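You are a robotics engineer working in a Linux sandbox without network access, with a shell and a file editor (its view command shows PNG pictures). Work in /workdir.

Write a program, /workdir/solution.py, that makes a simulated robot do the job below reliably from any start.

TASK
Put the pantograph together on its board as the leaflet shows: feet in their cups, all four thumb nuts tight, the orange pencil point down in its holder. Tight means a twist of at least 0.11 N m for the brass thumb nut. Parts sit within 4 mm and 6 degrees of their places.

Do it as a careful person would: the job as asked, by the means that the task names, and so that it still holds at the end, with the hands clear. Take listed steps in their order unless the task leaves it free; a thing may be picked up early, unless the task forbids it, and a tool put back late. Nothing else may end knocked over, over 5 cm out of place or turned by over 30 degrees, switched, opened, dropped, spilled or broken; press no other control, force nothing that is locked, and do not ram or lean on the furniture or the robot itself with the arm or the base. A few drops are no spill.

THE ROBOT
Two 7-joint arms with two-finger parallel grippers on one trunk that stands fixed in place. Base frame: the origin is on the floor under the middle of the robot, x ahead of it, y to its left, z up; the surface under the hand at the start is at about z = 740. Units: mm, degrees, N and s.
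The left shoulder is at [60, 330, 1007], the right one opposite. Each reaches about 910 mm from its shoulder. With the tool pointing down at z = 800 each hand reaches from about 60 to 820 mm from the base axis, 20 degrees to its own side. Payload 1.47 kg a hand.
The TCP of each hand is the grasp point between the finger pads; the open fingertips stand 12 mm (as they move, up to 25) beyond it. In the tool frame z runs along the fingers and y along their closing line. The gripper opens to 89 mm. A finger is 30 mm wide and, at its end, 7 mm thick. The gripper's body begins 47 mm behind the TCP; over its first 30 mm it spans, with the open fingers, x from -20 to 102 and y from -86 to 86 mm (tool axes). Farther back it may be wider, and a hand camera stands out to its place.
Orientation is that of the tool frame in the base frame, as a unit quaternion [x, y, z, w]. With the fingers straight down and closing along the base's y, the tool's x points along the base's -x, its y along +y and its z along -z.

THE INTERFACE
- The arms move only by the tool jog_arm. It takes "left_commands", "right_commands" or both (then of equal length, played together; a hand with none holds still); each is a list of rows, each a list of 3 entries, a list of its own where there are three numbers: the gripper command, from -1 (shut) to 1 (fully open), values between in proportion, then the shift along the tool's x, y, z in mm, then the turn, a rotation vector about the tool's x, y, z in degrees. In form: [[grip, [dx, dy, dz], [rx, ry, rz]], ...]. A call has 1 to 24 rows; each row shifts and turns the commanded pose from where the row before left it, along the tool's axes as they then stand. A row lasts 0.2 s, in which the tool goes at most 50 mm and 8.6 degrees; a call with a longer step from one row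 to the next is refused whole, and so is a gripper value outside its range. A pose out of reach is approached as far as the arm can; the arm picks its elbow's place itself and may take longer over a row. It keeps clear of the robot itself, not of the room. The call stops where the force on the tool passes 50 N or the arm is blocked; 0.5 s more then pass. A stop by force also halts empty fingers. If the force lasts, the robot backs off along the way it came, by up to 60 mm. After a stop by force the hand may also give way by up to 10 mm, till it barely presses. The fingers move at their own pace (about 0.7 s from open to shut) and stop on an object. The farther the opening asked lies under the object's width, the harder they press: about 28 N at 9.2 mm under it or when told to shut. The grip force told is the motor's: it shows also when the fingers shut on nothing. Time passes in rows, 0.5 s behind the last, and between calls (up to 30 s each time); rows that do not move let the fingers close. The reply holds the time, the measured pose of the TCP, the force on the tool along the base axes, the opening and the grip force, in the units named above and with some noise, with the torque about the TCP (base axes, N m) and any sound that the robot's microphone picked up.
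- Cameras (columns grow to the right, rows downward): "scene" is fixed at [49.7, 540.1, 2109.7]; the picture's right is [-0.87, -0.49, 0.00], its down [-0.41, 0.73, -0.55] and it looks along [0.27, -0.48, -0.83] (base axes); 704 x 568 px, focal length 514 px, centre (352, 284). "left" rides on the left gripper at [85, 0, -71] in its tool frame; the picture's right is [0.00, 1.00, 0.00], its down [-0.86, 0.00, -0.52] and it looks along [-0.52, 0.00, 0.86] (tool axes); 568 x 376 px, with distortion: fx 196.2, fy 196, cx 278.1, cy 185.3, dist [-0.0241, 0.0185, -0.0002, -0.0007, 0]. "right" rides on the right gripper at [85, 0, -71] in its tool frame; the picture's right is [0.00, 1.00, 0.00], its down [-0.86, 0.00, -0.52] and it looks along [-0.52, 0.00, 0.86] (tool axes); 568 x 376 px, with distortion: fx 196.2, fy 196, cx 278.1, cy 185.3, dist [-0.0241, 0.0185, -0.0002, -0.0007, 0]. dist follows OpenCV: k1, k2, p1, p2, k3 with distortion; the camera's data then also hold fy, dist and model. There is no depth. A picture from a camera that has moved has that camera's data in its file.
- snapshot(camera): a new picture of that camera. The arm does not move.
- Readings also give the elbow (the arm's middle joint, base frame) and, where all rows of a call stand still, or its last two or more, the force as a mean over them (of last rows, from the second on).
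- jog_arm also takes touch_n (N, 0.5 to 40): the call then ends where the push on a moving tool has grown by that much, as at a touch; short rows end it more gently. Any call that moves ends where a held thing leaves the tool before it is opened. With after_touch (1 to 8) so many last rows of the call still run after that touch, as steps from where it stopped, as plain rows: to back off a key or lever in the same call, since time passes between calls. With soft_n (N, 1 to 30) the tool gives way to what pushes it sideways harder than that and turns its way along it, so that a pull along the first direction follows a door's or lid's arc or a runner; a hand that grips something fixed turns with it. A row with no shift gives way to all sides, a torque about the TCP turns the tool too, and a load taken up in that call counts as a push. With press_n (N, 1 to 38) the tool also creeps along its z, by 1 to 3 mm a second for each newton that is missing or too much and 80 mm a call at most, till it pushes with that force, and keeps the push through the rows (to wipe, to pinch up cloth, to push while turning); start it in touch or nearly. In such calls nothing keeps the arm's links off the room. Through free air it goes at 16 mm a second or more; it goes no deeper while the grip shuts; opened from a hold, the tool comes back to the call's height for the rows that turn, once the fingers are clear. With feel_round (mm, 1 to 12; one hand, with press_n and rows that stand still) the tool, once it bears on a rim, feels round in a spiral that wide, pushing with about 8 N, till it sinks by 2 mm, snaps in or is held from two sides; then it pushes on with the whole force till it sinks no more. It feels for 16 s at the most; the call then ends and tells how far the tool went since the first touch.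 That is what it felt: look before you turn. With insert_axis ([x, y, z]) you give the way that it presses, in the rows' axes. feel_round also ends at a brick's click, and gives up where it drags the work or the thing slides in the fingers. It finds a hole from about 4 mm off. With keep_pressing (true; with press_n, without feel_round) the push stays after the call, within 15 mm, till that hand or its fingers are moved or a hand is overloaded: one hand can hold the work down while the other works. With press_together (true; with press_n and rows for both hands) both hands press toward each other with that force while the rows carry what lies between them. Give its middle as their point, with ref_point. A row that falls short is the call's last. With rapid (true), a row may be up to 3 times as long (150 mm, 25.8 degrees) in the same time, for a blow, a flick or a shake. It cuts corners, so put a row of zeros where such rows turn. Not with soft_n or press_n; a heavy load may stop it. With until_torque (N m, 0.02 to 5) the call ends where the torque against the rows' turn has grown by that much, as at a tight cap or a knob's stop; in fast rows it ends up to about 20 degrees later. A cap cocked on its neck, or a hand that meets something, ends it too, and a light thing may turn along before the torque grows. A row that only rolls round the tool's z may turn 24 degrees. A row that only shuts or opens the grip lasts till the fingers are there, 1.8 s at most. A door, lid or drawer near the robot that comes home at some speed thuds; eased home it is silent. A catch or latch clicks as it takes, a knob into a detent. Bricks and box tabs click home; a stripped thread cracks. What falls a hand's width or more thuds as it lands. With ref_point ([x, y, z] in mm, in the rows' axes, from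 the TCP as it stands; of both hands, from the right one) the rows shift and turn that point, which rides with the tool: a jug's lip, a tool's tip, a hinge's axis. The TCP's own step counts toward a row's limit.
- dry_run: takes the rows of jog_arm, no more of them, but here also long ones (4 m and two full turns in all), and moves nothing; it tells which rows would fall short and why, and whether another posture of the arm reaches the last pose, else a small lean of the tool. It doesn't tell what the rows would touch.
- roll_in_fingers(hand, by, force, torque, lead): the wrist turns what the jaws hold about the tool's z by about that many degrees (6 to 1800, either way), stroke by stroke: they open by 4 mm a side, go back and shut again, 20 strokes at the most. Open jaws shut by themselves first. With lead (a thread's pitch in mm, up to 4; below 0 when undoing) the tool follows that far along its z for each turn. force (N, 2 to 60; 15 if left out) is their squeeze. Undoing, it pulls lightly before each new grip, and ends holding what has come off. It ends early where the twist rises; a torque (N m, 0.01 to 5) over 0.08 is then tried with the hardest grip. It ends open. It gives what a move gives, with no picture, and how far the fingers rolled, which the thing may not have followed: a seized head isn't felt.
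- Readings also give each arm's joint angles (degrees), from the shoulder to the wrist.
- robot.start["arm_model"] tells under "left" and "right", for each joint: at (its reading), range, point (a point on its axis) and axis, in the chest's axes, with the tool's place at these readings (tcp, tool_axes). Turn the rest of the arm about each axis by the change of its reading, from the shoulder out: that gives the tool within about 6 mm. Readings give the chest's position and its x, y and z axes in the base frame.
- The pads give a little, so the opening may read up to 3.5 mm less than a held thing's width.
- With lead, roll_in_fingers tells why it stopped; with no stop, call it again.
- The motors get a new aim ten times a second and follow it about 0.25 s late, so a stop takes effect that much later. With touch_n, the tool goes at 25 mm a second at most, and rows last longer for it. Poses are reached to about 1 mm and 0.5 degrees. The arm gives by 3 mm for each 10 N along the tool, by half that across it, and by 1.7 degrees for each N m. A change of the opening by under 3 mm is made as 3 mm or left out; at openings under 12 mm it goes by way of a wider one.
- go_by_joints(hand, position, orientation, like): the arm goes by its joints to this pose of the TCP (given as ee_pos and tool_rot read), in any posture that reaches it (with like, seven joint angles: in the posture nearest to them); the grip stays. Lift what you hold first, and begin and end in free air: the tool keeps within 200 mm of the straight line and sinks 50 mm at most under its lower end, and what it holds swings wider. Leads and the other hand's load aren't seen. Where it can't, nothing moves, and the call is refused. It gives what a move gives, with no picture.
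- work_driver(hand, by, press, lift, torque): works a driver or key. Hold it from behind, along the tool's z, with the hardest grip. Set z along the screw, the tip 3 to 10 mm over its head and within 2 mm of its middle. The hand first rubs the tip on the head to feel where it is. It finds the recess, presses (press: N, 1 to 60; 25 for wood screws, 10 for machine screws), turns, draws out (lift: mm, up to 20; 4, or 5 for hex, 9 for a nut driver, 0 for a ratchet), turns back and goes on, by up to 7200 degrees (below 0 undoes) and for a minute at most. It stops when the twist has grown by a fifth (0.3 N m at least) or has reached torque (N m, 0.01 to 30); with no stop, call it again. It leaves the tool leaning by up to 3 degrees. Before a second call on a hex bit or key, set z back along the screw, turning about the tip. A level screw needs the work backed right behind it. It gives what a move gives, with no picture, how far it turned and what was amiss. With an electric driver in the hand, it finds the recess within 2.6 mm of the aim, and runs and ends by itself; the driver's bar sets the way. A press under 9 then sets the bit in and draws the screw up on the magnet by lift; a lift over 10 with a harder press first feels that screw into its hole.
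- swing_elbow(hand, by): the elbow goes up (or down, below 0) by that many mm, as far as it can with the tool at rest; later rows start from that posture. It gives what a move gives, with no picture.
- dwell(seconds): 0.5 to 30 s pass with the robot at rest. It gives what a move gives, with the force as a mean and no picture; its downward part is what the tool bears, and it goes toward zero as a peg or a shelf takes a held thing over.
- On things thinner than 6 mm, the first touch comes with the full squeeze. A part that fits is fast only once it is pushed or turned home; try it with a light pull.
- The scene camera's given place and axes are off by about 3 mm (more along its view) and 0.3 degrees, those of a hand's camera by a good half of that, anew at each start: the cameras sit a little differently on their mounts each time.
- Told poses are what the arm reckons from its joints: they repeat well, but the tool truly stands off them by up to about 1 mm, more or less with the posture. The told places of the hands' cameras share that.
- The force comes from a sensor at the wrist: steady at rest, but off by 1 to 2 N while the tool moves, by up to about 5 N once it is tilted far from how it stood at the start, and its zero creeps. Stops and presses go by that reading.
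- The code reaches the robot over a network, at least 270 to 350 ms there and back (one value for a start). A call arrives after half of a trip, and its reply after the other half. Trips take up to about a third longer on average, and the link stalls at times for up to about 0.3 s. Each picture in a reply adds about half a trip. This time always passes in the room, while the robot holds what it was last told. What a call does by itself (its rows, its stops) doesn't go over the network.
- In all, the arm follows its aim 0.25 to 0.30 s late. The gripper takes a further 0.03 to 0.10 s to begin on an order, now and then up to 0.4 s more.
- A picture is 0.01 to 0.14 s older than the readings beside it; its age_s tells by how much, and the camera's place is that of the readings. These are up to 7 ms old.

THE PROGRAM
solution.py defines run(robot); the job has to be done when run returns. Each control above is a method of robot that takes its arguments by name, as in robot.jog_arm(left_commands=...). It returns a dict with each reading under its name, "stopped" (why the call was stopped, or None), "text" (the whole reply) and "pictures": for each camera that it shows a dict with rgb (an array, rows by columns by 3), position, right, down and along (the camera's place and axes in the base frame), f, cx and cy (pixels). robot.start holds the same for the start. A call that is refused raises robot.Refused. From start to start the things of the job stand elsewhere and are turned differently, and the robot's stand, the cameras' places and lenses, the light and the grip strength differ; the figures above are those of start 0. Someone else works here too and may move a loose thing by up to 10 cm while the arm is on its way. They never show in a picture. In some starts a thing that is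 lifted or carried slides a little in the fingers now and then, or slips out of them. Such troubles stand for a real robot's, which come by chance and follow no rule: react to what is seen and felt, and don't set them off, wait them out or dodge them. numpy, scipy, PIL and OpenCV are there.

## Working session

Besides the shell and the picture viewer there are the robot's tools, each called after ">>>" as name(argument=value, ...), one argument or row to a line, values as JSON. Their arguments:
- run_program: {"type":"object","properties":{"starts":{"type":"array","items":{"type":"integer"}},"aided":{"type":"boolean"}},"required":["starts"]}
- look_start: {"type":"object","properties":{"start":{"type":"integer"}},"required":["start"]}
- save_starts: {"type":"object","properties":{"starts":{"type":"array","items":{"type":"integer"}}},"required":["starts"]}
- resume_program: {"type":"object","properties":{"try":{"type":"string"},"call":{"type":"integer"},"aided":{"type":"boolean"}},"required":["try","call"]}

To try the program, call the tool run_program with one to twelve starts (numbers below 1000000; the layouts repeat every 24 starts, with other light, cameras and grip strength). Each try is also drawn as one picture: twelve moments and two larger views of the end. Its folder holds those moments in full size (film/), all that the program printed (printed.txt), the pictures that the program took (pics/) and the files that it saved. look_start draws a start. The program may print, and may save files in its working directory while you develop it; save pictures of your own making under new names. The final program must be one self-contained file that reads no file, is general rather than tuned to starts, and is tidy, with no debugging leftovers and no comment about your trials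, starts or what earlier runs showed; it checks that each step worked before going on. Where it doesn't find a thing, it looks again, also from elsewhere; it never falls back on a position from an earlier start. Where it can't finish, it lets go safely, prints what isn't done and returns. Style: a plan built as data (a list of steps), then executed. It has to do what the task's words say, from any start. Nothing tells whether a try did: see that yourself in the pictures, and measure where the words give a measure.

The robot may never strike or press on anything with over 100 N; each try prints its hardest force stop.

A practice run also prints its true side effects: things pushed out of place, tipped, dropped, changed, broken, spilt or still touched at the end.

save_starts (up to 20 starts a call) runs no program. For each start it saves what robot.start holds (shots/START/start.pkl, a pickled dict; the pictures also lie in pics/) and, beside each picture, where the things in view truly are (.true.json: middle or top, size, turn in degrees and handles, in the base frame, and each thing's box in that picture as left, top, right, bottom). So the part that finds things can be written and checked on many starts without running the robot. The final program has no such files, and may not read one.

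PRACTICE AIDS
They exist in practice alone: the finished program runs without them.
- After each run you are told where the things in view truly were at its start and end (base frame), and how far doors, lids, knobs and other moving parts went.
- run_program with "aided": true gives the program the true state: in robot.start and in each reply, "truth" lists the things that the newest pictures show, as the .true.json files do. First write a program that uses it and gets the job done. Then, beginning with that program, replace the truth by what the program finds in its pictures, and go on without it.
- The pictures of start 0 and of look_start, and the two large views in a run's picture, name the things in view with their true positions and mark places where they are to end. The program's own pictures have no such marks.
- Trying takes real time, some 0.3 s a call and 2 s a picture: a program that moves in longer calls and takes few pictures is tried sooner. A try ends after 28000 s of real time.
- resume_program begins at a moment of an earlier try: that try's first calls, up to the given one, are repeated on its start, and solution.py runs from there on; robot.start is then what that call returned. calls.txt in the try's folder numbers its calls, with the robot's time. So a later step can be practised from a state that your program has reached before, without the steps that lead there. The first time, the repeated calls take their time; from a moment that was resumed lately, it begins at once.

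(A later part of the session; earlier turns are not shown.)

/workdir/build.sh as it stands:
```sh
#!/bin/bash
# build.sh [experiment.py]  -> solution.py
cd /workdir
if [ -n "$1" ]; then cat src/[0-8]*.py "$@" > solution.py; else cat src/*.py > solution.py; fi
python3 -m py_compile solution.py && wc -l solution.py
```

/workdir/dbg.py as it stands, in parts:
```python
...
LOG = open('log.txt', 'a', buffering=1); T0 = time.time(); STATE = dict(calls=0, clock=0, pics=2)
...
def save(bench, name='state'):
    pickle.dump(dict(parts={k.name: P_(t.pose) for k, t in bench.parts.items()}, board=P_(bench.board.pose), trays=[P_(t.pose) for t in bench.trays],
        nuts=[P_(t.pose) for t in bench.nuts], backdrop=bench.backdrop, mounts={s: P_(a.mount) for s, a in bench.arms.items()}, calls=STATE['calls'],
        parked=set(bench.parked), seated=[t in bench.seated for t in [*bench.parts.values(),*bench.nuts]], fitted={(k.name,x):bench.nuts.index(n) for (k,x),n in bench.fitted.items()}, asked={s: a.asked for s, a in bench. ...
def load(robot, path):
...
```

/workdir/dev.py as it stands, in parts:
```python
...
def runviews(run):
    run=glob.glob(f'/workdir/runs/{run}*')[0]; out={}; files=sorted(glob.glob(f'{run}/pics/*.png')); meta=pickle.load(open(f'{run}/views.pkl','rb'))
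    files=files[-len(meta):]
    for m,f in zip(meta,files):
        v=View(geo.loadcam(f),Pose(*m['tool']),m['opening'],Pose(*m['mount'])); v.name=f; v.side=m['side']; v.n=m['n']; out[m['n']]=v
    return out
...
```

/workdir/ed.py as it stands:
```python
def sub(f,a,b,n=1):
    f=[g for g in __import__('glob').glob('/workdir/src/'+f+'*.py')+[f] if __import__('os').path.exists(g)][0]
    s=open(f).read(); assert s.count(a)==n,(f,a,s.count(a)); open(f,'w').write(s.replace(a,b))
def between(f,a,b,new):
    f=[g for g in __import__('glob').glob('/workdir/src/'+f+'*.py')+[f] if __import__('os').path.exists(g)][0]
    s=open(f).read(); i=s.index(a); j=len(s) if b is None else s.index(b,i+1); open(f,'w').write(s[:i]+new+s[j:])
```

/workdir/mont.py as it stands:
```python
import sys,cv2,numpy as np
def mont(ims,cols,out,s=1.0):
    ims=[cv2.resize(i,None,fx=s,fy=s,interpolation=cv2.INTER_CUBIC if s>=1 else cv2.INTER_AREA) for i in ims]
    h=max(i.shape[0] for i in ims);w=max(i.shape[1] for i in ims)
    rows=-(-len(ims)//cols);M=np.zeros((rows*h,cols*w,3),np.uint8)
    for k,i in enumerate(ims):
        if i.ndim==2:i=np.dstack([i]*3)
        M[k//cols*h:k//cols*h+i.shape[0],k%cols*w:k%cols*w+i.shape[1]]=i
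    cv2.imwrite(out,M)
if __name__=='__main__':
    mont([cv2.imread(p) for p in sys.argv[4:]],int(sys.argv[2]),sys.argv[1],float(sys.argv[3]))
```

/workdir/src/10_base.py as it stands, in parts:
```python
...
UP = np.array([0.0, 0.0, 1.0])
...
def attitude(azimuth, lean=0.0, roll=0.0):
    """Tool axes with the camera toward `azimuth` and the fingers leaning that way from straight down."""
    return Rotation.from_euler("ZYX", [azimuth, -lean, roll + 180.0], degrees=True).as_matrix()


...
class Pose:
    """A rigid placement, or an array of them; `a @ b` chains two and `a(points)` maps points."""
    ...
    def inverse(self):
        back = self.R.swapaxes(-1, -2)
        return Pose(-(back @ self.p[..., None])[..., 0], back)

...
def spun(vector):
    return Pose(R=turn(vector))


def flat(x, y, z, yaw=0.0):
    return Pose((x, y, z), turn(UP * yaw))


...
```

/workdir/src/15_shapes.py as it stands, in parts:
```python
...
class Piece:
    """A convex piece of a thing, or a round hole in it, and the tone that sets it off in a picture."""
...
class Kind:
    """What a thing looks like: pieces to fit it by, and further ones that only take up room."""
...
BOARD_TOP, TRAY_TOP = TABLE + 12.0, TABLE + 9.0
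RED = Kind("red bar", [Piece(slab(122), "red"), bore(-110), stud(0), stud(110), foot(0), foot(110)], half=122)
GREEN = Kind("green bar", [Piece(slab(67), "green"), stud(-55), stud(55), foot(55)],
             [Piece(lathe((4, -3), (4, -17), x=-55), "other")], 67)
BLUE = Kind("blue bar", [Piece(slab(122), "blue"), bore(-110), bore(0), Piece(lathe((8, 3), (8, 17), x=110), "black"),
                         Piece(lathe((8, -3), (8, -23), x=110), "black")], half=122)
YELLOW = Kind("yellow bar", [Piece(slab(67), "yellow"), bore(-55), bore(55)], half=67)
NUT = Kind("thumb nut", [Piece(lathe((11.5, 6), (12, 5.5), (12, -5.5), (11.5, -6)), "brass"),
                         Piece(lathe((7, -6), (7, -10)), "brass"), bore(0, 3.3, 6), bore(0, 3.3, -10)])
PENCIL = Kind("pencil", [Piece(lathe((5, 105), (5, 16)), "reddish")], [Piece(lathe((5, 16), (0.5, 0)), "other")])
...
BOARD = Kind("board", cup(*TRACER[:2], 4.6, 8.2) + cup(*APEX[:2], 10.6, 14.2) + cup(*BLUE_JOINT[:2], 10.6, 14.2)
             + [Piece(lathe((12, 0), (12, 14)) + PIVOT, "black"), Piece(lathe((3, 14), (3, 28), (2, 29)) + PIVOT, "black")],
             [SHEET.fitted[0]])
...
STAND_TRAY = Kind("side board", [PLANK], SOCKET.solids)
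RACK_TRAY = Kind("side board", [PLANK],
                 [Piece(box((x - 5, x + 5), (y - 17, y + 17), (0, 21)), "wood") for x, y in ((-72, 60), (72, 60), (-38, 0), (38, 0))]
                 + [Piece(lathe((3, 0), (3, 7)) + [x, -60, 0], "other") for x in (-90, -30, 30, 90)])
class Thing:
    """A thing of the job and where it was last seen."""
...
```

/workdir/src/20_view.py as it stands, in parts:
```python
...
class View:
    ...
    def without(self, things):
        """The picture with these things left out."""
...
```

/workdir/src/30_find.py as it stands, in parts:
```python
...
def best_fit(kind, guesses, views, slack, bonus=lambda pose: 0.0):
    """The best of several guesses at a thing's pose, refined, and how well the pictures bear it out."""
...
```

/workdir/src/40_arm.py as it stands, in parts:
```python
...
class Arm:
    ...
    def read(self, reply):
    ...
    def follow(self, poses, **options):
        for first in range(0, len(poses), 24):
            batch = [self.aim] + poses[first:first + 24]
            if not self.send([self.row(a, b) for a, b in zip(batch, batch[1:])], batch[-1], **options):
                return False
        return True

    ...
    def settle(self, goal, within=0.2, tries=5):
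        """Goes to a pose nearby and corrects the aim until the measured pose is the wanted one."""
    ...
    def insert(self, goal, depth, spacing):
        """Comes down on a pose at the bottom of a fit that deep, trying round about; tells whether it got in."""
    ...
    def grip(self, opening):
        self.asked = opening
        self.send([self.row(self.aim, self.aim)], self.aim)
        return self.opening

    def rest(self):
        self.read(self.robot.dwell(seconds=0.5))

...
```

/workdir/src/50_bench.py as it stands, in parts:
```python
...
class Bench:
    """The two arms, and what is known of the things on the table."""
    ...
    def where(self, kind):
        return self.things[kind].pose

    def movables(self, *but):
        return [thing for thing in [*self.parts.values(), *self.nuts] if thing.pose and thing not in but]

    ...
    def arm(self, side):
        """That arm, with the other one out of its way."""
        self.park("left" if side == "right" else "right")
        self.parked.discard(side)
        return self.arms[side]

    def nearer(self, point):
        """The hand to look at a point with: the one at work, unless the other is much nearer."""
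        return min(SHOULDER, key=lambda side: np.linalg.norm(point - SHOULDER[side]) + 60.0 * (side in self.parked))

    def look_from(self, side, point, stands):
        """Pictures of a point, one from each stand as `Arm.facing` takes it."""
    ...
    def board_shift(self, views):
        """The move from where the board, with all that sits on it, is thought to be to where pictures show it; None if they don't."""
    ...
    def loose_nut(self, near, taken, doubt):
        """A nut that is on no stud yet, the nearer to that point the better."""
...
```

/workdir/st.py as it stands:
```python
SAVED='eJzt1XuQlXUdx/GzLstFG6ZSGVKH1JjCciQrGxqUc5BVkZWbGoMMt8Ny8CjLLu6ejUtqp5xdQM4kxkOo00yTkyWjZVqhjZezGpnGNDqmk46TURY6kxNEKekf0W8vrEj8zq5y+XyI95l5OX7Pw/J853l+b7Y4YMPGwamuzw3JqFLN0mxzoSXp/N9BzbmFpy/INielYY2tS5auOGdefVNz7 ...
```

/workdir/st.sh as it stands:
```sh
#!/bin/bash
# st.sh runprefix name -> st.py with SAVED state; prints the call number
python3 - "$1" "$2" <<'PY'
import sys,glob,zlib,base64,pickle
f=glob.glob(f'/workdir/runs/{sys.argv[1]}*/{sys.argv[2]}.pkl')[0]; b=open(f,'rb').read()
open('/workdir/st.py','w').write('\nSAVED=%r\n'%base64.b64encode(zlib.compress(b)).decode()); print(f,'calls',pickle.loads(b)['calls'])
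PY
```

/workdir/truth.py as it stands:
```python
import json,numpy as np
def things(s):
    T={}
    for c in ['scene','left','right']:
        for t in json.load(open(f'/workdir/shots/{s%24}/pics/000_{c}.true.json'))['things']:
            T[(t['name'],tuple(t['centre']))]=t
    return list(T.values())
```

```bash
cd /workdir && cat runs/024_start5/log.txt | grep -v "changed by as much" | grep -v "^right\|^left\|^chest\|  fit" | cut -c1-200 | tail -n +12 | head -120
```

```text
[230s c73 p13] in_hand left thumb nut <[-11.3   0.   17.7] y0.1 t150.0> (.) -> <[-11.5  -0.6  17.8] y0.1 t150.3>
[230s c73 p13] pick thumb nut left 1162 <[625.9  61.4 783.2] y45.0 t150.0> (. . .) -> <[-11.5  -0.6  17.8] y0.1 t150.3>
[251s c79 p15] in_hand left thumb nut <[-11.5  -0.6  17.8] y0.1 t150.3> (. .) -> <[-11.6  -0.1  17.2] y0.1 t150.2>
[291s c88 p15] insert [0. 0. 0.] -0.31 [ 0.19  0.17 -0.31] [2.  0.8 2.7]
[324s c101 p18] inspect 0.83 [ 1.94 -2.24  0.  ] -0.16
[324s c101 p18] nut_on_stud red bar 110.00 0.82 [-2.17  2.04 25.48]
[324s c101 p18] STEP 7 set a nut on the red bar's end stud None 740.10
[327s c102 p18] SAVED s7
[327s c102 p18] stroke left <[-3.4  0.  21.8] y0.0 t150.0> 15.83 64.00
[387s c121 p21] turn 23.20 [0.8 0.5 0.3] [-0.07  0.13 -0.01] [0.8 0.4 0.2] [-0.06  0.12 -0.08] True [ -3.  64.  29.  60. -10.  36. -37.]
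[411s c125 p21] turn 23.20 [0.8 0.4 0.4] [-0.05  0.13 -0.02] [2.7 0.3 0.5] [-0.03  0.09 -0.09] True [ -4.  64.  30.  61. -12.  36. -36.]
[437s c129 p21] turn 23.70 [ 1.3 -0.3  0.3] [-0.05  0.14 -0.02] [1.3 0.6 1. ] [-0.03  0.16 -0.1 ] True [ -4.  64.  30.  61. -11.  36. -36.]
[462s c133 p21] turn 23.70 [0.9 0.1 0.2] [-0.06  0.1  -0.04] [4.3 0.2 0.2] [ 0.06  0.11 -0.05] True [ -4.  64.  29.  61. -10.  36. -37.]
[487s c137 p21] turn 23.90 [ 1.1 -0.1  0.4] [-0.06  0.13 -0.03] [1.9 2.5 0.3] [ 0.07  0.09 -0.06] True [ -3.  63.  28.  62. -10.  35. -37.]
[513s c141 p21] turn 23.90 [ 0.9 -0.2  0.3] [-0.05  0.11 -0.02] [3.2 2.  0.4] [ 0.1   0.09 -0.06] True [ -4.  64.  30.  62. -11.  35. -36.]
[536s c145 p21] turn 23.20 [ 1.4 -0.5  0.5] [-0.1   0.14 -0.03] [1.6 2.7 0.5] [ 0.03  0.09 -0.08] True [ -4.  64.  29.  62. -11.  35. -36.]
[562s c149 p21] turn 23.20 [ 1.9 -0.9  0.2] [-0.08  0.13 -0.02] [4.1 2.7 0.3] [ 0.04 -0.03 -0.06] True [ -4.  63.  29.  62. -10.  35. -36.]
[589s c153 p21] turn 23.70 [ 2.  -0.8  0.4] [-0.08  0.14 -0.02] [3.6 3.4 0.4] [ 0.11  0.1  -0.06] True [ -4.  63.  29.  62. -10.  35. -37.]
[612s c157 p21] turn 23.70 [ 1.4 -0.7  0.6] [-0.08  0.08 -0.02] [3.9 3.7 0. ] [ 0.12  0.02 -0.06] True [ -5.  63.  30.  63. -11.  35. -36.]
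[634s c161 p21] turn 23.90 [0.2 2.7 0.4] [0.07 0.16 0.02] [1.4 3.1 0.1] [ 0.1   0.13 -0.05] True [ -3.  64.  28.  60. -10.  36. -36.]
[653s c165 p21] turn 23.90 [0.2 2.7 0.3] [ 0.01  0.11 -0.01] [2.1 3.1 0.2] [ 0.16  0.14 -0.04] True [ -3.  64.  28.  59. -10.  37. -37.]
[672s c169 p21] turn 23.70 [0.5 2.4 0.6] [ 0.02  0.16 -0.01] [1.8 3.  0.4] [ 0.08  0.12 -0.08] True [ -2.  64.  28.  60.  -9.  36. -37.]
[690s c173 p21] turn 23.20 [1.2 2.9 0.2] [-0.03  0.07 -0.04] [2.2 3.6 0.2] [ 0.17  0.18 -0.05] True [ -3.  64.  29.  60. -11.  36. -36.]
[713s c177 p21] turn 23.70 [0.7 2.  0.7] [-0.02  0.13 -0.01] [2.1 3.7 0.4] [ 0.14  0.08 -0.04] True [ -3.  64.  28.  61. -10.  36. -36.]
[737s c181 p21] turn 23.70 [2.5 1.3 0.5] [ 0.    0.14 -0.01] [2.5 3.7 0. ] [ 0.12  0.08 -0.05] True [ -3.  63.  28.  61.  -9.  36. -37.]
[764s c185 p21] turn 23.90 [1.  0.4 0.2] [-0.04  0.15 -0.01] [1.  3.8 0.1] [ 0.1   0.04 -0.03] True [ -3.  63.  28.  61.  -9.  36. -37.]
[789s c189 p21] turn 23.90 [0.6 0.6 0. ] [-0.06  0.1  -0.02] [2.9 2.8 0.2] [ 0.16  0.06 -0.05] True [ -4.  64.  29.  61. -10.  36. -36.]
[818s c193 p21] turn 23.90 [1.  0.2 0.2] [-0.04  0.13 -0.02] [3.8 2.8 0.2] [ 0.19  0.04 -0.02] True [ -3.  63.  28.  62. -10.  35. -36.]
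[841s c197 p21] turn 23.70 [ 1.  -0.3  0.1] [-0.05  0.11 -0.02] [2.5 2.9 0.7] [ 0.14  0.02 -0.01] True [ -3.  63.  28.  62.  -9.  35. -37.]
[865s c201 p21] turn 23.20 [ 1.6 -0.7  0.1] [-0.04  0.13 -0.01] [2.4 4.  0.1] [ 0.17  0.02 -0.01] True [ -3.  63.  28.  62.  -8.  35. -37.]
[891s c205 p21] turn 23.70 [ 1.3 -0.7  0.6] [-0.04  0.13 -0.01] [3.5 3.9 0.6] [ 0.15  0.03 -0.03] True [ -3.  62.  27.  62.  -8.  35. -37.]
[918s c209 p21] turn 23.70 [ 1.4 -0.8  0.8] [-0.07  0.11 -0.01] [ 2.6 -3.   0.5] [-0.1   0.14 -0.06] True [ -2.  64.  27.  60.  -8.  36. -38.]
[942s c213 p21] turn 23.70 [ 1.2 -0.5  0.5] [-0.1   0.11 -0.03] [ 2.6 -2.5  0.4] [-0.11  0.17 -0.07] True [ -2.  64.  27.  60.  -7.  36. -38.]
[966s c217 p21] turn 23.90 [ 1.9 -0.4  0.8] [-0.1   0.18 -0.03] [ 2.9 -2.7  0.3] [-0.11  0.14 -0.07] True [ -2.  64.  27.  60.  -7.  36. -38.]
[990s c221 p21] turn 23.90 [ 1.3 -0.8  0.5] [-0.04  0.11  0.  ] [ 1.5 -1.7  0.4] [-0.13  0.16 -0.07] True [ -2.  64.  26.  60.  -7.  36. -38.]
[1016s c225 p21] turn 23.70 [ 1.6 -1.5  0.4] [-0.09  0.13  0.  ] [ 3.4 -2.9  0.4] [-0.09  0.18 -0.08] True [ -2.  63.  26.  61.  -7.  35. -38.]
[1043s c229 p21] turn 23.20 [ 1.8 -1.7  0.4] [-0.02  0.13  0.03] [ 3.3 -2.5  0.1] [-0.17  0.05 -0.07] True [ -2.  63.  26.  61.  -6.  36. -38.]
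[1069s c233 p21] turn 23.70 [ 1.9 -1.4  0.5] [-0.05  0.12 -0.01] [ 1.3 -0.8  0.9] [-0.03  0.19 -0.09] True [ -2.  63.  26.  61.  -6.  36. -38.]
[1096s c237 p21] turn 23.70 [ 2.2 -1.7  0.6] [-0.08  0.14 -0.01] [ 1.4 -0.5  0.7] [-0.04  0.17 -0.08] True [ -2.  63.  26.  62.  -6.  35. -39.]
[1121s c241 p21] turn 23.90 [ 2.1 -1.6  0.3] [-0.07  0.14 -0.01] [ 2.  -0.1  1. ] [-0.03  0.14 -0.09] True [ -3.  63.  27.  62.  -8.  35. -38.]
[1145s c245 p21] turn 23.90 [ 2.2 -2.1  0.2] [-0.07  0.13  0.  ] [ 1.9 -0.7  0.8] [-0.02  0.13 -0.07] True [ -3.  62.  27.  62.  -8.  35. -37.]
[1170s c249 p21] turn 23.70 [ 2. -2.  0.] [-0.12  0.17 -0.02] [1.1 0.1 0.6] [ 0.02  0.16 -0.08] True [ -3.  62.  27.  63.  -7.  35. -38.]
[1190s c253 p21] STOP left stopped in row 6 (left hand): the torque grew by the amount asked; the commanded pose is now the measured one
[1190s c253 p21] turn 23.20 [ 1.7 -2.1  0. ] [-0.05  0.15  0.  ] [1.2 0.4 1.1] [-0.11  0.19 -0.11] False [11. 56.  7. 72. -7. 23. -1.]
[1228s c263 p21]   twist 3.00 -9.22 [0.7 3.1 0.3]
[1250s c267 p21]   twist 6.00 -12.05 [0.7 3.5 0.2]
[1272s c271 p21]   twist 9.00 -10.42 [-0.4  2.8  0.3]
[1293s c275 p21]   twist 12.00 -10.81 [-0.4  2.7  0. ]
[1313s c279 p21]   twist 15.00 -10.11 [ 1.1  2.9 -0.1]
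[1333s c283 p21]   twist 18.00 -11.06 [-0.5  3.3 -0.2]
[1352s c287 p21]   twist 21.00 -10.00 [-0.2  2.9  0. ]
[1366s c291 p21] STOP left stopped in row 2 (left hand): the torque grew by the amount asked; the commanded pose is now the measured one
[1366s c291 p21] turn 23.90 [1.  2.6 0.1] [-0.07  0.18  0.04] [ 1.6  1.6 -0.3] [-0.08  0.1  -0.13] False [ 29.  61. -18.  61.  -6.  35.  43.]
[1401s c301 p21]   twist 3.00 -0.14 [ 2.   0.6 -0.1]
[1424s c305 p21]   twist 6.00 0.48 [1.1 0.1 0. ]
[1458s c318 p24] inspect 0.83 [ 0.73 -3.59  0.  ] -0.25
[1458s c318 p24] nut_on_stud red bar 110.00 0.81 [-6.19  5.43 19.13]
[1476s c327 p27] inspect 0.85 [ 0.61 -0.03  0.  ] 0.26
[1476s c327 p27] nut_on_stud red bar 110.00 0.85 [-6.22  5.63 19.1 ]
[1476s c327 p27] RETRY tighten the nut on the red bar's end stud the pictures do not show it done
[1481s c329 p27] stroke left <[-1.4  0.  21.1] y0.0 t145.0> 23.62 80.00
[1530s c346 p30] STOP left stopped in row 2 (left hand): the torque grew by the amount asked; the commanded pose is now the measured one
[1530s c346 p30] turn 23.20 [ 1.9 -0.2  0.1] [ 0.02  0.16 -0.02] [1.9 1.1 0.8] [-0.16  0.26 -0.05] False [ 35.  63. -26.  62.  -6.  34.  55.]
[1567s c356 p30]   twist 3.00 0.76 [3.2 0.3 2.5]
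[1601s c369 p33] inspect 0.79 [ 1.73 -2.08  0.  ] -0.01
[1601s c369 p33] nut_on_stud red bar 110.00 0.13 [ 1.54 -3.39 18.45]
[1620s c378 p36] inspect 0.82 [ 0.79 -0.1   0.  ] 0.28
[1621s c378 p36] nut_on_stud red bar 110.00 0.13 [ 1.9  -3.48 17.8 ]
[1621s c378 p36] RETRY tighten the nut on the red bar's end stud the pictures do not show it done
[1625s c380 p36] stroke left <[-3.4  0.  21.8] y0.0 t150.0> 15.73 64.00
[1675s c398 p39] STOP left stopped in row 2 (left hand): the torque grew by the amount asked; the commanded pose is now the measured one
[1675s c398 p39] turn 23.70 [ 1.3 -0.3 -0.3] [-0.06  0.09  0.04] [1.6 0.8 0.6] [-0.16  0.22  0.01] False [ 32.  62. -21.  62.  -1.  35.  41.]
[1711s c408 p39]   twist 3.00 3.47 [ 2.2 -0.8 -0.2]
[1744s c421 p42] inspect 0.78 [ 1.41 -0.55  0.  ] 0.16
[1744s c421 p42] nut_on_stud red bar 110.00 0.13 [ 0.57 -2.03 18.25]
[1763s c430 p45] inspect 0.80 [ 0.68 -0.33  0.  ] 0.22
[1763s c430 p45] nut_on_stud red bar 110.00 0.14 [ 2.82  1.2  18.36]
[1763s c430 p45] RETRY tighten the nut on the red bar's end stud the pictures do not show it done
[1767s c432 p45] stroke left <[-0.8  0.  23.3] y0.0 t150.0> 15.80 72.00
[1823s c454 p48] STOP left stopped in row 2 (left hand): the torque grew by the amount asked; the commanded pose is now the measured one
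[1823s c454 p48] turn 23.70 [ 1.6 -0.1 -0.1] [-0.03  0.18  0.01] [1.8 0.7 0.7] [-0.05  0.19  0.01] False [ 33.  62. -24.  61.   3.  35.  39.]
[1853s c464 p48]   twist 3.00 1.55 [ 2.6 -1.4 -0.3]
[1885s c477 p51] inspect 0.76 [-0.2   0.01  0.  ] 0.15
[1885s c477 p51] nut_on_stud red bar 110.00 0.13 [-2.7  -3.73 18.66]
[1904s c486 p54] inspect 0.82 [0.07 0.27 0.  ] 0.34
[1904s c486 p54] nut_on_stud red bar 110.00 0.13 [ 2.11  1.34 18.94]
[1904s c486 p54] RETRY tighten the nut on the red bar's end stud the pictures do not show it done
[1909s c488 p54] stroke left <[-8.1  0.  22. ] y0.0 t150.0> 15.80 72.00
[1962s c510 p57] STOP left stopped in row 2 (left hand): the torque grew by the amount asked; the commanded pose is now the measured one
[1962s c510 p57] turn 23.70 [ 2.1 -0.3  0. ] [-0.1   0.24  0.03] [1.5 0.6 0. ] [-0.07  0.14  0.01] False [ 35.  61. -25.  65.   4.  33.  39.]
[2000s c520 p57]   twist 3.00 21.50 [ 3.6 -1.7 -0.3]
[2029s c533 p60] inspect 0.74 [-0.73  1.47  0.  ] 0.31
[2029s c533 p60] nut_on_stud red bar 110.00 0.14 [-1.18 -3.26 18.59]
[2043s c542 p63] inspect 0.81 [-0.29  0.4   0.  ] 0.17
[2043s c542 p63] nut_on_stud red bar 110.00 0.13 [ 2.5   0.74 18.48]
[2043s c542 p63] RETRY tighten the nut on the red bar's end stud the pictures do not show it done
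[2048s c544 p63] stroke left <[ 0.5  0.  21.2] y0.0 t150.0> 15.90 72.00
[2094s c564 p66] STOP left stopped in row 2 (left hand): the torque grew by the amount asked; the commanded pose is now the measured one
[2094s c564 p66] turn 23.70 [ 2.2 -0.2 -0.3] [-0.02  0.19  0.02] [2.3 0.9 0. ] [ 0.01  0.19 -0.07] False [ 35.  63. -27.  62.   6.  34.  38.]
[2131s c574 p66]   twist 3.00 -0.66 [ 3.4 -0.9  0.1]
[2154s c578 p66]   twist 6.00 -0.45 [ 3.5 -0.5  0. ]
[2180s c582 p66]   twist 9.00 -0.97 [ 5.9 -1.3 -0.1]
[2203s c586 p66]   twist 12.00 -0.90 [ 6.3 -2.2 -0.1]
[2226s c590 p66]   twist 15.00 -0.82 [ 6.1 -1.6 -0.2]
[2249s c594 p66]   twist 18.00 -0.45 [ 6.6 -1.6 -0.1]
[2268s c598 p66]   twist 21.00 -0.47 [ 4.5 -1.9 -0.1]
[2279s c602 p66] STOP left stopped in row 2 (left hand): the torque grew by the amount asked; the commanded pose is now the measured one
[2279s c602 p66] turn 23.70 [ 1.5  0.5 -0.2] [-0.02  0.2   0.  ] [ 2.5  1.  -0.2] [-0.05  0.17 -0.01] False [ 34.  62. -26.  63.   6.  33.  37.]
[2311s c612 p66]   twist 3.00 -0.38 [ 5.4  0.2 -0.3]
[2330s c616 p66]   twist 6.00 0.07 [ 2.3 -0.1 -0.2]
[2350s c620 p66]   twist 9.00 -0.26 [ 3.4 -1.  -0.3]
[2367s c624 p66]   twist 12.00 -0.36 [ 3.4 -0.8 -0.3]
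[2387s c628 p66]   twist 15.00 -0.17 [ 3.4 -0.5 -0.4]
[2408s c632 p66]   twist 18.00 -0.31 [ 6.2 -0.4  0.1]
[2429s c636 p66]   twist 21.00 -0.27 [ 4.9 -1.8 -0.2]
[2451s c640 p66]   twist 24.00 -0.26 [ 3.9 -1.6 -0.2]
[2472s c644 p66]   twist 27.00 -0.20 [ 4.7 -2.2 -0.1]
[2494s c648 p66]   twist 30.00 -0.14 [ 4.6 -2.7 -0.2]
[2512s c652 p66]   twist 33.00 0.03 [ 4.2 -2.3 -0.1]
[2528s c656 p66]   twist 36.00 -0.08 [ 4.6 -2.4 -0.1]
```

```bash
cd /workdir
python3 - <<'E'
import sys; sys.path.insert(0,'/workdir')
from ed import *
between('50','    def inspect(self','    def loose_nut(self','''    def board_shift(self, views):
        """The move from where the board, with all that sits on it, is thought to be to where pictures show it; None if they don't."""
        board = self.board.pose
        pieces = [Piece((board.inverse() @ thing.pose)(piece.points), piece.tone) for thing in self.seated for piece in thing.kind.solids]
        plain = [piece for piece in pieces if piece.tone not in ("other", "brass")]
        whole = Kind("pantograph", plain, [piece for piece in pieces if piece not in plain])
        views = [view.without(self.movables(*self.seated)) for view in views]
        pose, share = fit(whole, board, views, (6, 6, 1.5, 0, 0, 1.5), (12, 8, 5, 3, 2, 1.5))
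        return flat(*pose.p[:2], BOARD_TOP, pose.yaw) @ board.inverse() if share > 0.35 else None

    def inspect(self, point, stands):
        """Pictures of a point on the board. The board slides easily, so its place is taken anew from them."""
        views = self.look_from(self.nearer(point), point, stands)
        shift = self.board_shift(views)
        note("inspect", shift and shift(point) - point, shift and shift.yaw)
        if shift and np.linalg.norm(shift(point) - point) > 1.2:
            for thing in self.seated:
                thing.pose = shift @ thing.pose
        return views

''')
E
cat > t13.py <<'E'
from dev import *
exec(''.join(open(f).read() for f in sorted(glob.glob('/workdir/src/[5-9]*.py'))))
def note(*a): pass
def bench_of(path):
    st=pickle.load(open(glob.glob('/workdir/runs/'+path)[0],'rb')); b=Bench.__new__(Bench); Q=lambda p: None if p is None else Pose(*p)
    b.board=Thing(BOARD,Q(st['board'])); b.parts={k:Thing(k,Q(st['parts'][k.name])) for k in (RED,GREEN,BLUE,YELLOW,PENCIL)}; b.things={BOARD:b.board,**b.parts}
    b.nuts=[Thing(NUT,Q(p)) for p in st['nuts']]; b.trays=[Thing(k,Q(p)) for k,p in zip((STAND_TRAY,RACK_TRAY),st['trays'])]; b.backdrop=st['backdrop']
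    b.seated={b.board}|{t for t,s in zip([*b.parts.values(),*b.nuts],st.get('seated',[1,1,1,1])) if s}; b.chance=np.random.default_rng(0); return b
if __name__=='__main__':
    _fit=fit
    def fit(*a,**k):
        r=_fit(*a,**k); print('  share %.2f dz %.1f'%(r[1],r[0].p[2]-752),end=' '); return r
    b=bench_of('018_start5/state.pkl'); V=runviews('024'); s=b.where(RED)([110,0,21.]); print(s)
    for ns in ((14,15),(16,17,18),(19,20),(22,23,24),(25,26,27),(31,32,33),(34,35,36)):
        t=time.time(); m=b.board_shift([V[n] for n in ns]); print(ns,m and (m(s),round(m.yaw,2)),'%.1fs'%(time.time()-t),end=' ')
        p,sh=best_fit(NUT,[Pose(m(s)+UP*z) for z in (-2,4)],[V[n] for n in ns],(2,2,3,0,0,0)) if ns[0]>15 else (Pose(),0); print('nut',p.p)
E
python3 t13.py | sed 's/  share [0-9.]* dz [-0-9.]* \(  share.*\)nut/ nut/' | cut -c1-200
```

```text
[817.26 110.7  790.08]
  share 0.61 dz 0.7 (14, 15) (array([809.56, 114.44, 790.  ]), 0.45) 0.2s nut [0. 0. 0.]
  share 0.42 dz 0.3 (16, 17, 18) (array([809.89, 114.36, 790.  ]), 0.65) 0.2s nut [808.86 112.4  784.6 ]
  share 0.45 dz 5.6 (19, 20) (array([817.27, 117.83, 790.  ]), 0.42) 0.1s nut [817.27 117.83 788.  ]
  share 0.48 dz 3.4 (22, 23, 24) (array([817.6 , 108.59, 790.  ]), -0.19) 0.3s nut [817.02 110.99 785.98]
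  share 0.51 dz 0.5 (25, 26, 27) (array([817.21, 110.78, 790.  ]), -0.04) 0.3s nut [817.21 110.78 788.  ]
  share 0.64 dz 0.8 (31, 32, 33) (array([817.18, 110.63, 790.  ]), -0.1) 0.3s nut [817.03 110.49 794.56]
  share 0.60 dz 0.7 (34, 35, 36) (array([817.35, 110.72, 790.  ]), -0.1) 0.3s nut [817.07 110.76 794.51]
```

```bash
cd /workdir && ls runs/024_start5/pics | grep png | sed -n '1,4p;$p' ; python3 - <<'E'
import sys; sys.path.insert(0,'/workdir')
from ed import *
sub('dev.py',"files=sorted(glob.glob(f'{run}/pics/*.png')); meta","files=sorted(glob.glob(f'{run}/pics/*.png'),key=lambda f:int(os.path.basename(f).split('_')[0])); meta")
E
python3 t13.py | cut -c1-200
```

```text
1032_left.png
1035_left.png
1038_left.png
1041_left.png
919_left.png
[817.26 110.7  790.08]
  share 0.72 dz 0.2 (14, 15) (array([816.76, 110.99, 790.  ]), -0.02) 0.2s nut [0. 0. 0.]
  share 0.64 dz 0.8 (16, 17, 18) (array([817.15, 110.58, 790.  ]), -0.11) 0.3s nut [817.03 110.49 794.56]
  share 0.69 dz 0.8 (19, 20) (array([817.4 , 110.75, 790.  ]), -0.09) 0.2s nut [816.94 110.62 794.64]
  share 0.66 dz 0.7 (22, 23, 24) (array([813.9 , 110.61, 790.  ]), -0.19) 0.3s nut [813.74 110.3  788.21]
  share 0.68 dz 1.0 (25, 26, 27) (array([813.78, 110.63, 790.  ]), -0.2) 0.3s nut [813.7  110.5  788.19]
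  share 0.67 dz 0.9 (31, 32, 33) (array([813.43, 110.66, 790.  ]), -0.14) 0.3s nut [813.17 110.18 788.36]
  share 0.70 dz 0.8 (34, 35, 36) (array([813.27, 110.45, 790.  ]), -0.16) 0.3s nut [813.31 110.35 787.77]
```

```bash
cd /workdir && awk '$1>=252 && $1<=308 && $2=="l"' runs/024_start5/joints.txt | sed 's/ J .* w / w /' | cut -c1-120
```

```text
252 l [809. 111. 810.] [15. 30.  1.] w 23.2 F [ 1.7 -2.1  0. ] [-0.05  0.15  0.  ]
253 l [809. 115. 810.] [-20.  30.   1.] w 23.2 F [1.2 0.4 1.1] [-0.11  0.19 -0.11]
254 l [809. 115. 810.] [-20.  30.   1.] w 33.6 F [1.  0.3 0. ] [-0.03  0.13 -0.05]
255 l [814. 108. 810.] [15. 30.  0.] w 33.6 F [ 1.5  0.1 -0.4] [-0.01  0.17  0.01]
256 l [814. 109. 810.] [15. 30.  0.] w 33.6 F [1.3 0.2 0.1] [-0.03  0.18  0.01]
257 l [814. 109. 810.] [15. 30.  0.] w 33.6 F [1.2 0.2 0. ] [-0.03  0.17  0.  ]
258 l [814. 109. 810.] [15. 30.  0.] w 33.6 F [1.5 0.2 0. ] [-0.03  0.19  0.02]
259 l [814. 111. 810.] [15. 30.  0.] w 23.7 F [-0.1  2.7  0.4] [0.05 0.15 0.  ]
260 l [814. 111. 810.] [13. 30.  1.] w 23.7 F [1.  3.1 0.3] [0.02 0.16 0.07]
261 l [814. 111. 810.] [12. 30.  1.] w 23.7 F [1.4 3.1 0.6] [0.   0.18 0.09]
262 l [814. 110. 810.] [12. 30.  1.] w 23.7 F [1.3 3.  0.4] [0.01 0.14 0.08]
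263 l [814. 110. 810.] [12. 30.  1.] w 23.7 F [0.7 3.1 0.3] [0.1  0.09 0.02]
264 l [814. 110. 810.] [ 9. 30.  1.] w 23.2 F [-0.3  3.4  0.3] [0.04 0.12 0.16]
265 l [814. 110. 810.] [ 9. 30.  1.] w 23.2 F [0.4 3.5 0.4] [-0.02  0.18  0.15]
266 l [814. 110. 810.] [ 9. 30.  1.] w 23.2 F [-0.6  3.7  0.4] [0.07 0.13 0.08]
267 l [814. 110. 810.] [ 9. 30.  1.] w 23.2 F [0.7 3.5 0.2] [0.04 0.22 0.07]
268 l [814. 110. 810.] [ 7. 30.  1.] w 23.2 F [-1.   2.6  0.7] [-0.05  0.14  0.16]
269 l [814. 110. 810.] [ 6. 30.  1.] w 23.2 F [-0.8  2.9  0.4] [-0.11  0.14  0.14]
270 l [814. 110. 810.] [ 6. 30.  1.] w 23.2 F [-0.2  2.9  0.2] [-0.07  0.15  0.05]
271 l [814. 110. 810.] [ 6. 30.  1.] w 23.2 F [-0.4  2.8  0.3] [-0.03  0.13  0.04]
272 l [814. 111. 810.] [ 4. 30.  1.] w 23.2 F [-0.5  2.7  0.1] [-0.09  0.18  0.21]
273 l [814. 111. 810.] [ 3. 30.  1.] w 23.2 F [-0.8  3.2  0. ] [-0.11  0.15  0.12]
274 l [814. 111. 810.] [ 3. 30.  1.] w 23.2 F [-0.7  3.   0.1] [0.04 0.16 0.08]
275 l [814. 111. 810.] [ 3. 30.  1.] w 23.2 F [-0.4  2.7  0. ] [0.08 0.17 0.05]
276 l [814. 111. 810.] [ 1. 30.  1.] w 23.2 F [ 0.5  2.6 -0.1] [-0.11  0.17  0.24]
277 l [814. 111. 810.] [ 0. 30.  1.] w 23.2 F [ 0.5  3.  -0.1] [-0.05  0.2   0.12]
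278 l [814. 111. 810.] [ 0. 30.  1.] w 23.2 F [ 0.8  2.9 -0.1] [-0.06  0.17  0.07]
279 l [814. 111. 810.] [ 0. 30.  1.] w 23.2 F [ 1.1  2.9 -0.1] [0.   0.21 0.05]
280 l [814. 111. 810.] [-2. 30.  0.] w 23.2 F [ 0.1  2.7 -0.1] [0.1  0.22 0.23]
281 l [814. 111. 810.] [-2. 30.  0.] w 23.2 F [ 0.4  2.7 -0.3] [0.14 0.14 0.13]
282 l [814. 111. 810.] [-2. 30.  1.] w 23.2 F [ 0.   3.2 -0.1] [0.11 0.19 0.07]
283 l [814. 111. 810.] [-2. 30.  1.] w 23.2 F [-0.5  3.3 -0.2] [-0.03  0.17  0.12]
284 l [814. 111. 810.] [-5. 30.  0.] w 23.2 F [ 0.6  2.6 -0.2] [0.   0.15 0.24]
285 l [814. 111. 810.] [-6. 30.  1.] w 23.2 F [ 0.   2.9 -0.1] [-0.03  0.16  0.18]
286 l [814. 111. 810.] [-6. 30.  1.] w 23.2 F [0.  2.8 0. ] [-0.06  0.17  0.12]
287 l [814. 111. 810.] [-6. 30.  1.] w 23.2 F [-0.2  2.9  0. ] [0.01 0.18 0.1 ]
288 l [814. 110. 810.] [-6. 30.  1.] w 33.6 F [ 1.2  0.1 -0.1] [-0.02  0.14 -0.02]
289 l [814. 109. 810.] [15. 30.  0.] w 33.6 F [ 1.3  0.3 -0.2] [-0.04  0.15  0.01]
290 l [814. 110. 810.] [15. 30.  0.] w 23.9 F [1.  2.6 0.1] [-0.07  0.18  0.04]
291 l [814. 109. 810.] [15. 30.  0.] w 23.9 F [ 1.6  1.6 -0.3] [-0.08  0.1  -0.13]
292 l [814. 109. 810.] [15. 30.  0.] w 34.0 F [ 1.1  0.4 -0.3] [-0.05  0.12 -0.02]
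293 l [815. 110. 809.] [15. 30.  1.] w 34.0 F [1.5 0.5 0. ] [-0.05  0.2   0.  ]
294 l [815. 110. 809.] [15. 30.  1.] w 34.0 F [ 1.4  0.3 -0.1] [-0.03  0.17  0.01]
295 l [815. 110. 810.] [15. 30.  1.] w 34.0 F [1.3 0.4 0. ] [-0.04  0.18  0.  ]
296 l [815. 110. 810.] [15. 30.  1.] w 34.0 F [1.2 0.3 0. ] [-0.03  0.16  0.  ]
297 l [815. 110. 810.] [15. 30.  1.] w 23.9 F [ 1.4  0.4 -0.2] [-0.08  0.19  0.02]
298 l [815. 110. 810.] [13. 30.  1.] w 23.9 F [ 2.5 -0.4 -0.1] [-0.07  0.13  0.2 ]
299 l [815. 110. 810.] [13. 30.  1.] w 23.9 F [2.1 0.3 0. ] [-0.14  0.08  0.12]
300 l [815. 110. 810.] [13. 30.  1.] w 23.9 F [1.8 0.6 0. ] [-0.12  0.16  0.1 ]
301 l [815. 110. 810.] [13. 30.  1.] w 23.9 F [ 2.   0.6 -0.1] [-0.06  0.09  0.04]
302 l [815. 110. 810.] [10. 30.  0.] w 23.9 F [ 2.3 -0.1 -0.1] [-0.05  0.12  0.13]
303 l [815. 110. 810.] [10. 30.  0.] w 23.9 F [ 2.3  0.  -0.1] [-0.14  0.11  0.06]
304 l [815. 110. 810.] [10. 30.  0.] w 23.9 F [1.3 0.2 0. ] [-0.15  0.15  0.08]
305 l [815. 110. 809.] [10. 30.  0.] w 23.9 F [1.1 0.1 0. ] [0.   0.16 0.05]
306 l [815. 110. 809.] [10. 30.  0.] w 34.0 F [ 1.4  0.2 -0.1] [-0.03  0.16 -0.01]
307 l [815. 110. 810.] [10. 30.  0.] w 34.0 F [ 1.4  0.3 -0.1] [-0.03  0.17 -0.01]
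308 l [814. 110. 839.] [ 9. 30.  1.] w 34.0 F [ 1.1  0.6 -0.8] [-0.06  0.09 -0.03]
```

```bash
cd /workdir && ./st.sh 019_start5 down && cat > x3.py <<'E'

@guarded
def run(robot):
    bench=load(robot,SAVED); arm=bench.arms['left']; arm.asked=34.0
    axis=np.array([654.0,105.0,791.4]); yaw=-20.8
    def tool(a,z): return Pose([*axis[:2],z+18.1],attitude(yaw+a,0))
    def rolls(total,step): return [arm.aim@spun(UP*a*np.sign(total)) for a in np.arange(step,abs(total)+.1,step)]
    def nut(full=False):
        T=robot.snapshot(camera='left')['truth']; t=min([t for t in T if 'nut' in t['name']],key=lambda t:np.linalg.norm(np.array(t['centre'])-axis))
        if full: print(t,file=LOG)
        return t['yaw'],t['centre'][2]
    arm.follow(rolls(-300,20.0)); z=791.4
    for k in range(5):
        arm.settle(tool(120,z),0.6,1); arm.grip(0.0)
        arm.follow(rolls(240,20.0)); arm.grip(32.0); z-=0.67
        arm.follow(rolls(-240,20.0))
    arm.settle(tool(120,z),0.6,1); note('start',nut(True)); arm.grip(0.0); arm.follow(rolls(24,8.0)); save(bench,'near')
    def steps(n,size,held):
        for k in range(n):
            arm.follow([arm.aim@held@spun(-UP*size)@held.inverse()]); t=[arm.torque[2]]
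            for _ in range(2): arm.rest(); t.append(arm.torque[2])
            note('step',(arm.tool@held).yaw,nut(),arm.opening,np.array(t)*100)
    held=Pose([0,0,18.1],attitude(0,0).T)
    steps(18,4.0,held); nut(True)
    note('undo'); steps(8,-4.0,held); arm.grip(34.0)
E
./build.sh dbg.py st.py x3.py
```

```text
/workdir/runs/019_start5/down.pkl calls 78
1750 solution.py
```

>>> resume_program(
  try="019_start5",
  call=385,
  aided=true,
)

```text
start 5: the program ran to its end; ended at 943 s after 142 calls; force stops 0; side effects: none; picture: runs/025_start5/film.png
truly, at the start (base frame, mm): pantograph board middle [717.0, 89.0, 760.0], turned -88.0 degrees; red pantograph bar middle [727.0, 450.0, 768.0], turned 0.0 degrees; green pantograph bar middle [708.0, 365.0, 764.0], turned 169.0 degrees; blue pantograph bar middle [735.0, -150.0, 770.0], turned 0.0 degrees; yellow pantograph bar middle [735.0, -210.0, 773.0], turned 0.0 degrees; jumbo pencil middle [737.0, 511.0, 801.0], turned -90.0 degrees; brass thumb nut middle [596.0, -335.0, 748.0], turned -21.0 degrees; brass thumb nut middle [713.0, -313.0, 752.0], turned 175.0 degrees; brass thumb nut middle [617.0, -212.0, 757.0], turned -164.0 degrees; brass thumb nut middle [883.0, -244.0, 752.0], turned -117.0 degrees; upper bar board middle [735.0, -210.0, 755.0], turned -90.0 degrees
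truly, at the end (base frame, mm): pantograph board middle [717.0, 89.0, 760.0], turned -88.0 degrees; red pantograph bar middle [733.0, 182.0, 771.0], turned -40.0 degrees; green pantograph bar middle [696.0, 70.0, 771.0], turned -39.0 degrees; blue pantograph bar middle [738.0, 35.0, 772.0], turned -136.0 degrees; yellow pantograph bar middle [693.0, 143.0, 775.0], turned 45.0 degrees; jumbo pencil middle [737.0, 511.0, 801.0], turned -90.0 degrees; brass thumb nut middle [596.0, -335.0, 748.0], turned -21.0 degrees; brass thumb nut middle [713.0, -313.0, 752.0], turned 175.0 degrees; brass thumb nut middle [654.0, 104.0, 786.0], turned 78.0 degrees; brass thumb nut middle [883.0, -244.0, 752.0], turned -117.0 degrees; upper bar board middle [735.0, -210.0, 755.0], turned -90.0 degrees; lower bar board middle [727.0, 450.0, 765.0], turned -90.0 degrees; pantograph leaflet middle [1036.0, 148.0, 873.0], turned -97.0 degrees
```

```bash
cd /workdir && cat runs/025_start5/log.txt | cut -c1-400 | tail -40
```

```text
{'name': 'brass thumb nut', 'centre': [654.0, 105.0, 786.0], 'size': [24.0, 24.0, 16.0], 'yaw': 142.0, 'tilt': 0, 'foot_top_z': [778.0, 794.0]}
[185s c34 p2] start (142.00 786.00)
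[196s c36 p2] SAVED near
[213s c40 p2] step 71.04 (114.00 786.00) 23.20 [ 1. -1.  0.]
[231s c44 p2] step 67.16 (111.00 786.00) 23.20 [-2. -1. -1.]
[251s c48 p2] step 63.09 (106.00 786.00) 23.20 [0. 0. 0.]
[271s c52 p2] step 58.82 (102.00 786.00) 23.20 [-1.  0.  0.]
[291s c56 p2] step 55.18 (99.00 786.00) 23.20 [-1. -2. -1.]
[312s c60 p2] step 50.67 (94.00 786.00) 23.20 [ 1. -1. -1.]
[331s c64 p2] step 46.92 (90.00 786.00) 23.20 [ 3. -1.  0.]
[352s c68 p2] step 43.07 (87.00 786.00) 23.20 [ 0. -1.  0.]
[370s c72 p2] step 39.01 (82.00 786.00) 23.20 [0. 0. 0.]
[387s c76 p2] step 35.06 (79.00 786.00) 23.20 [5. 4. 3.]
[403s c80 p2] step 30.96 (74.00 786.00) 23.20 [11.  8.  5.]
[419s c84 p2] step 26.96 (71.00 786.00) 23.20 [14.  9.  7.]
[441s c88 p2] step 22.96 (68.00 786.00) 23.20 [17. 10.  7.]
[465s c92 p2] step 19.34 (65.00 786.00) 23.20 [21. 15. 10.]
[485s c96 p2] step 14.95 (62.00 786.00) 23.20 [26. 16. 12.]
[506s c100 p2] step 11.25 (59.00 786.00) 23.70 [29. 17. 14.]
[525s c104 p2] step 7.34 (57.00 786.00) 23.70 [31. 18. 14.]
[548s c108 p2] step 2.98 (57.00 786.00) 23.70 [22. 14. 11.]
{'name': 'brass thumb nut', 'centre': [655.0, 105.0, 786.0], 'size': [24.0, 24.0, 16.0], 'yaw': 57.0, 'tilt': 0, 'foot_top_z': [778.0, 794.0]}
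[551s c109 p2] undo
[569s c113 p2] step 6.77 (58.00 786.00) 23.70 [-9. -6. -4.]
[587s c117 p2] step 10.78 (58.00 786.00) 23.20 [-14.  -8.  -5.]
[611s c121 p2] step 14.82 (59.00 786.00) 23.20 [-24. -11.  -8.]
[637s c125 p2] step 18.42 (61.00 786.00) 23.20 [-26. -18. -14.]
[662s c129 p2] step 22.96 (66.00 786.00) 23.20 [-23. -11.  -7.]
[685s c133 p2] step 26.82 (70.00 786.00) 23.20 [-18. -10.  -6.]
[707s c137 p2] step 30.74 (74.00 786.00) 23.20 [-12.  -8.  -6.]
[729s c141 p2] step 34.91 (78.00 786.00) 23.20 [-8. -4. -4.]
```

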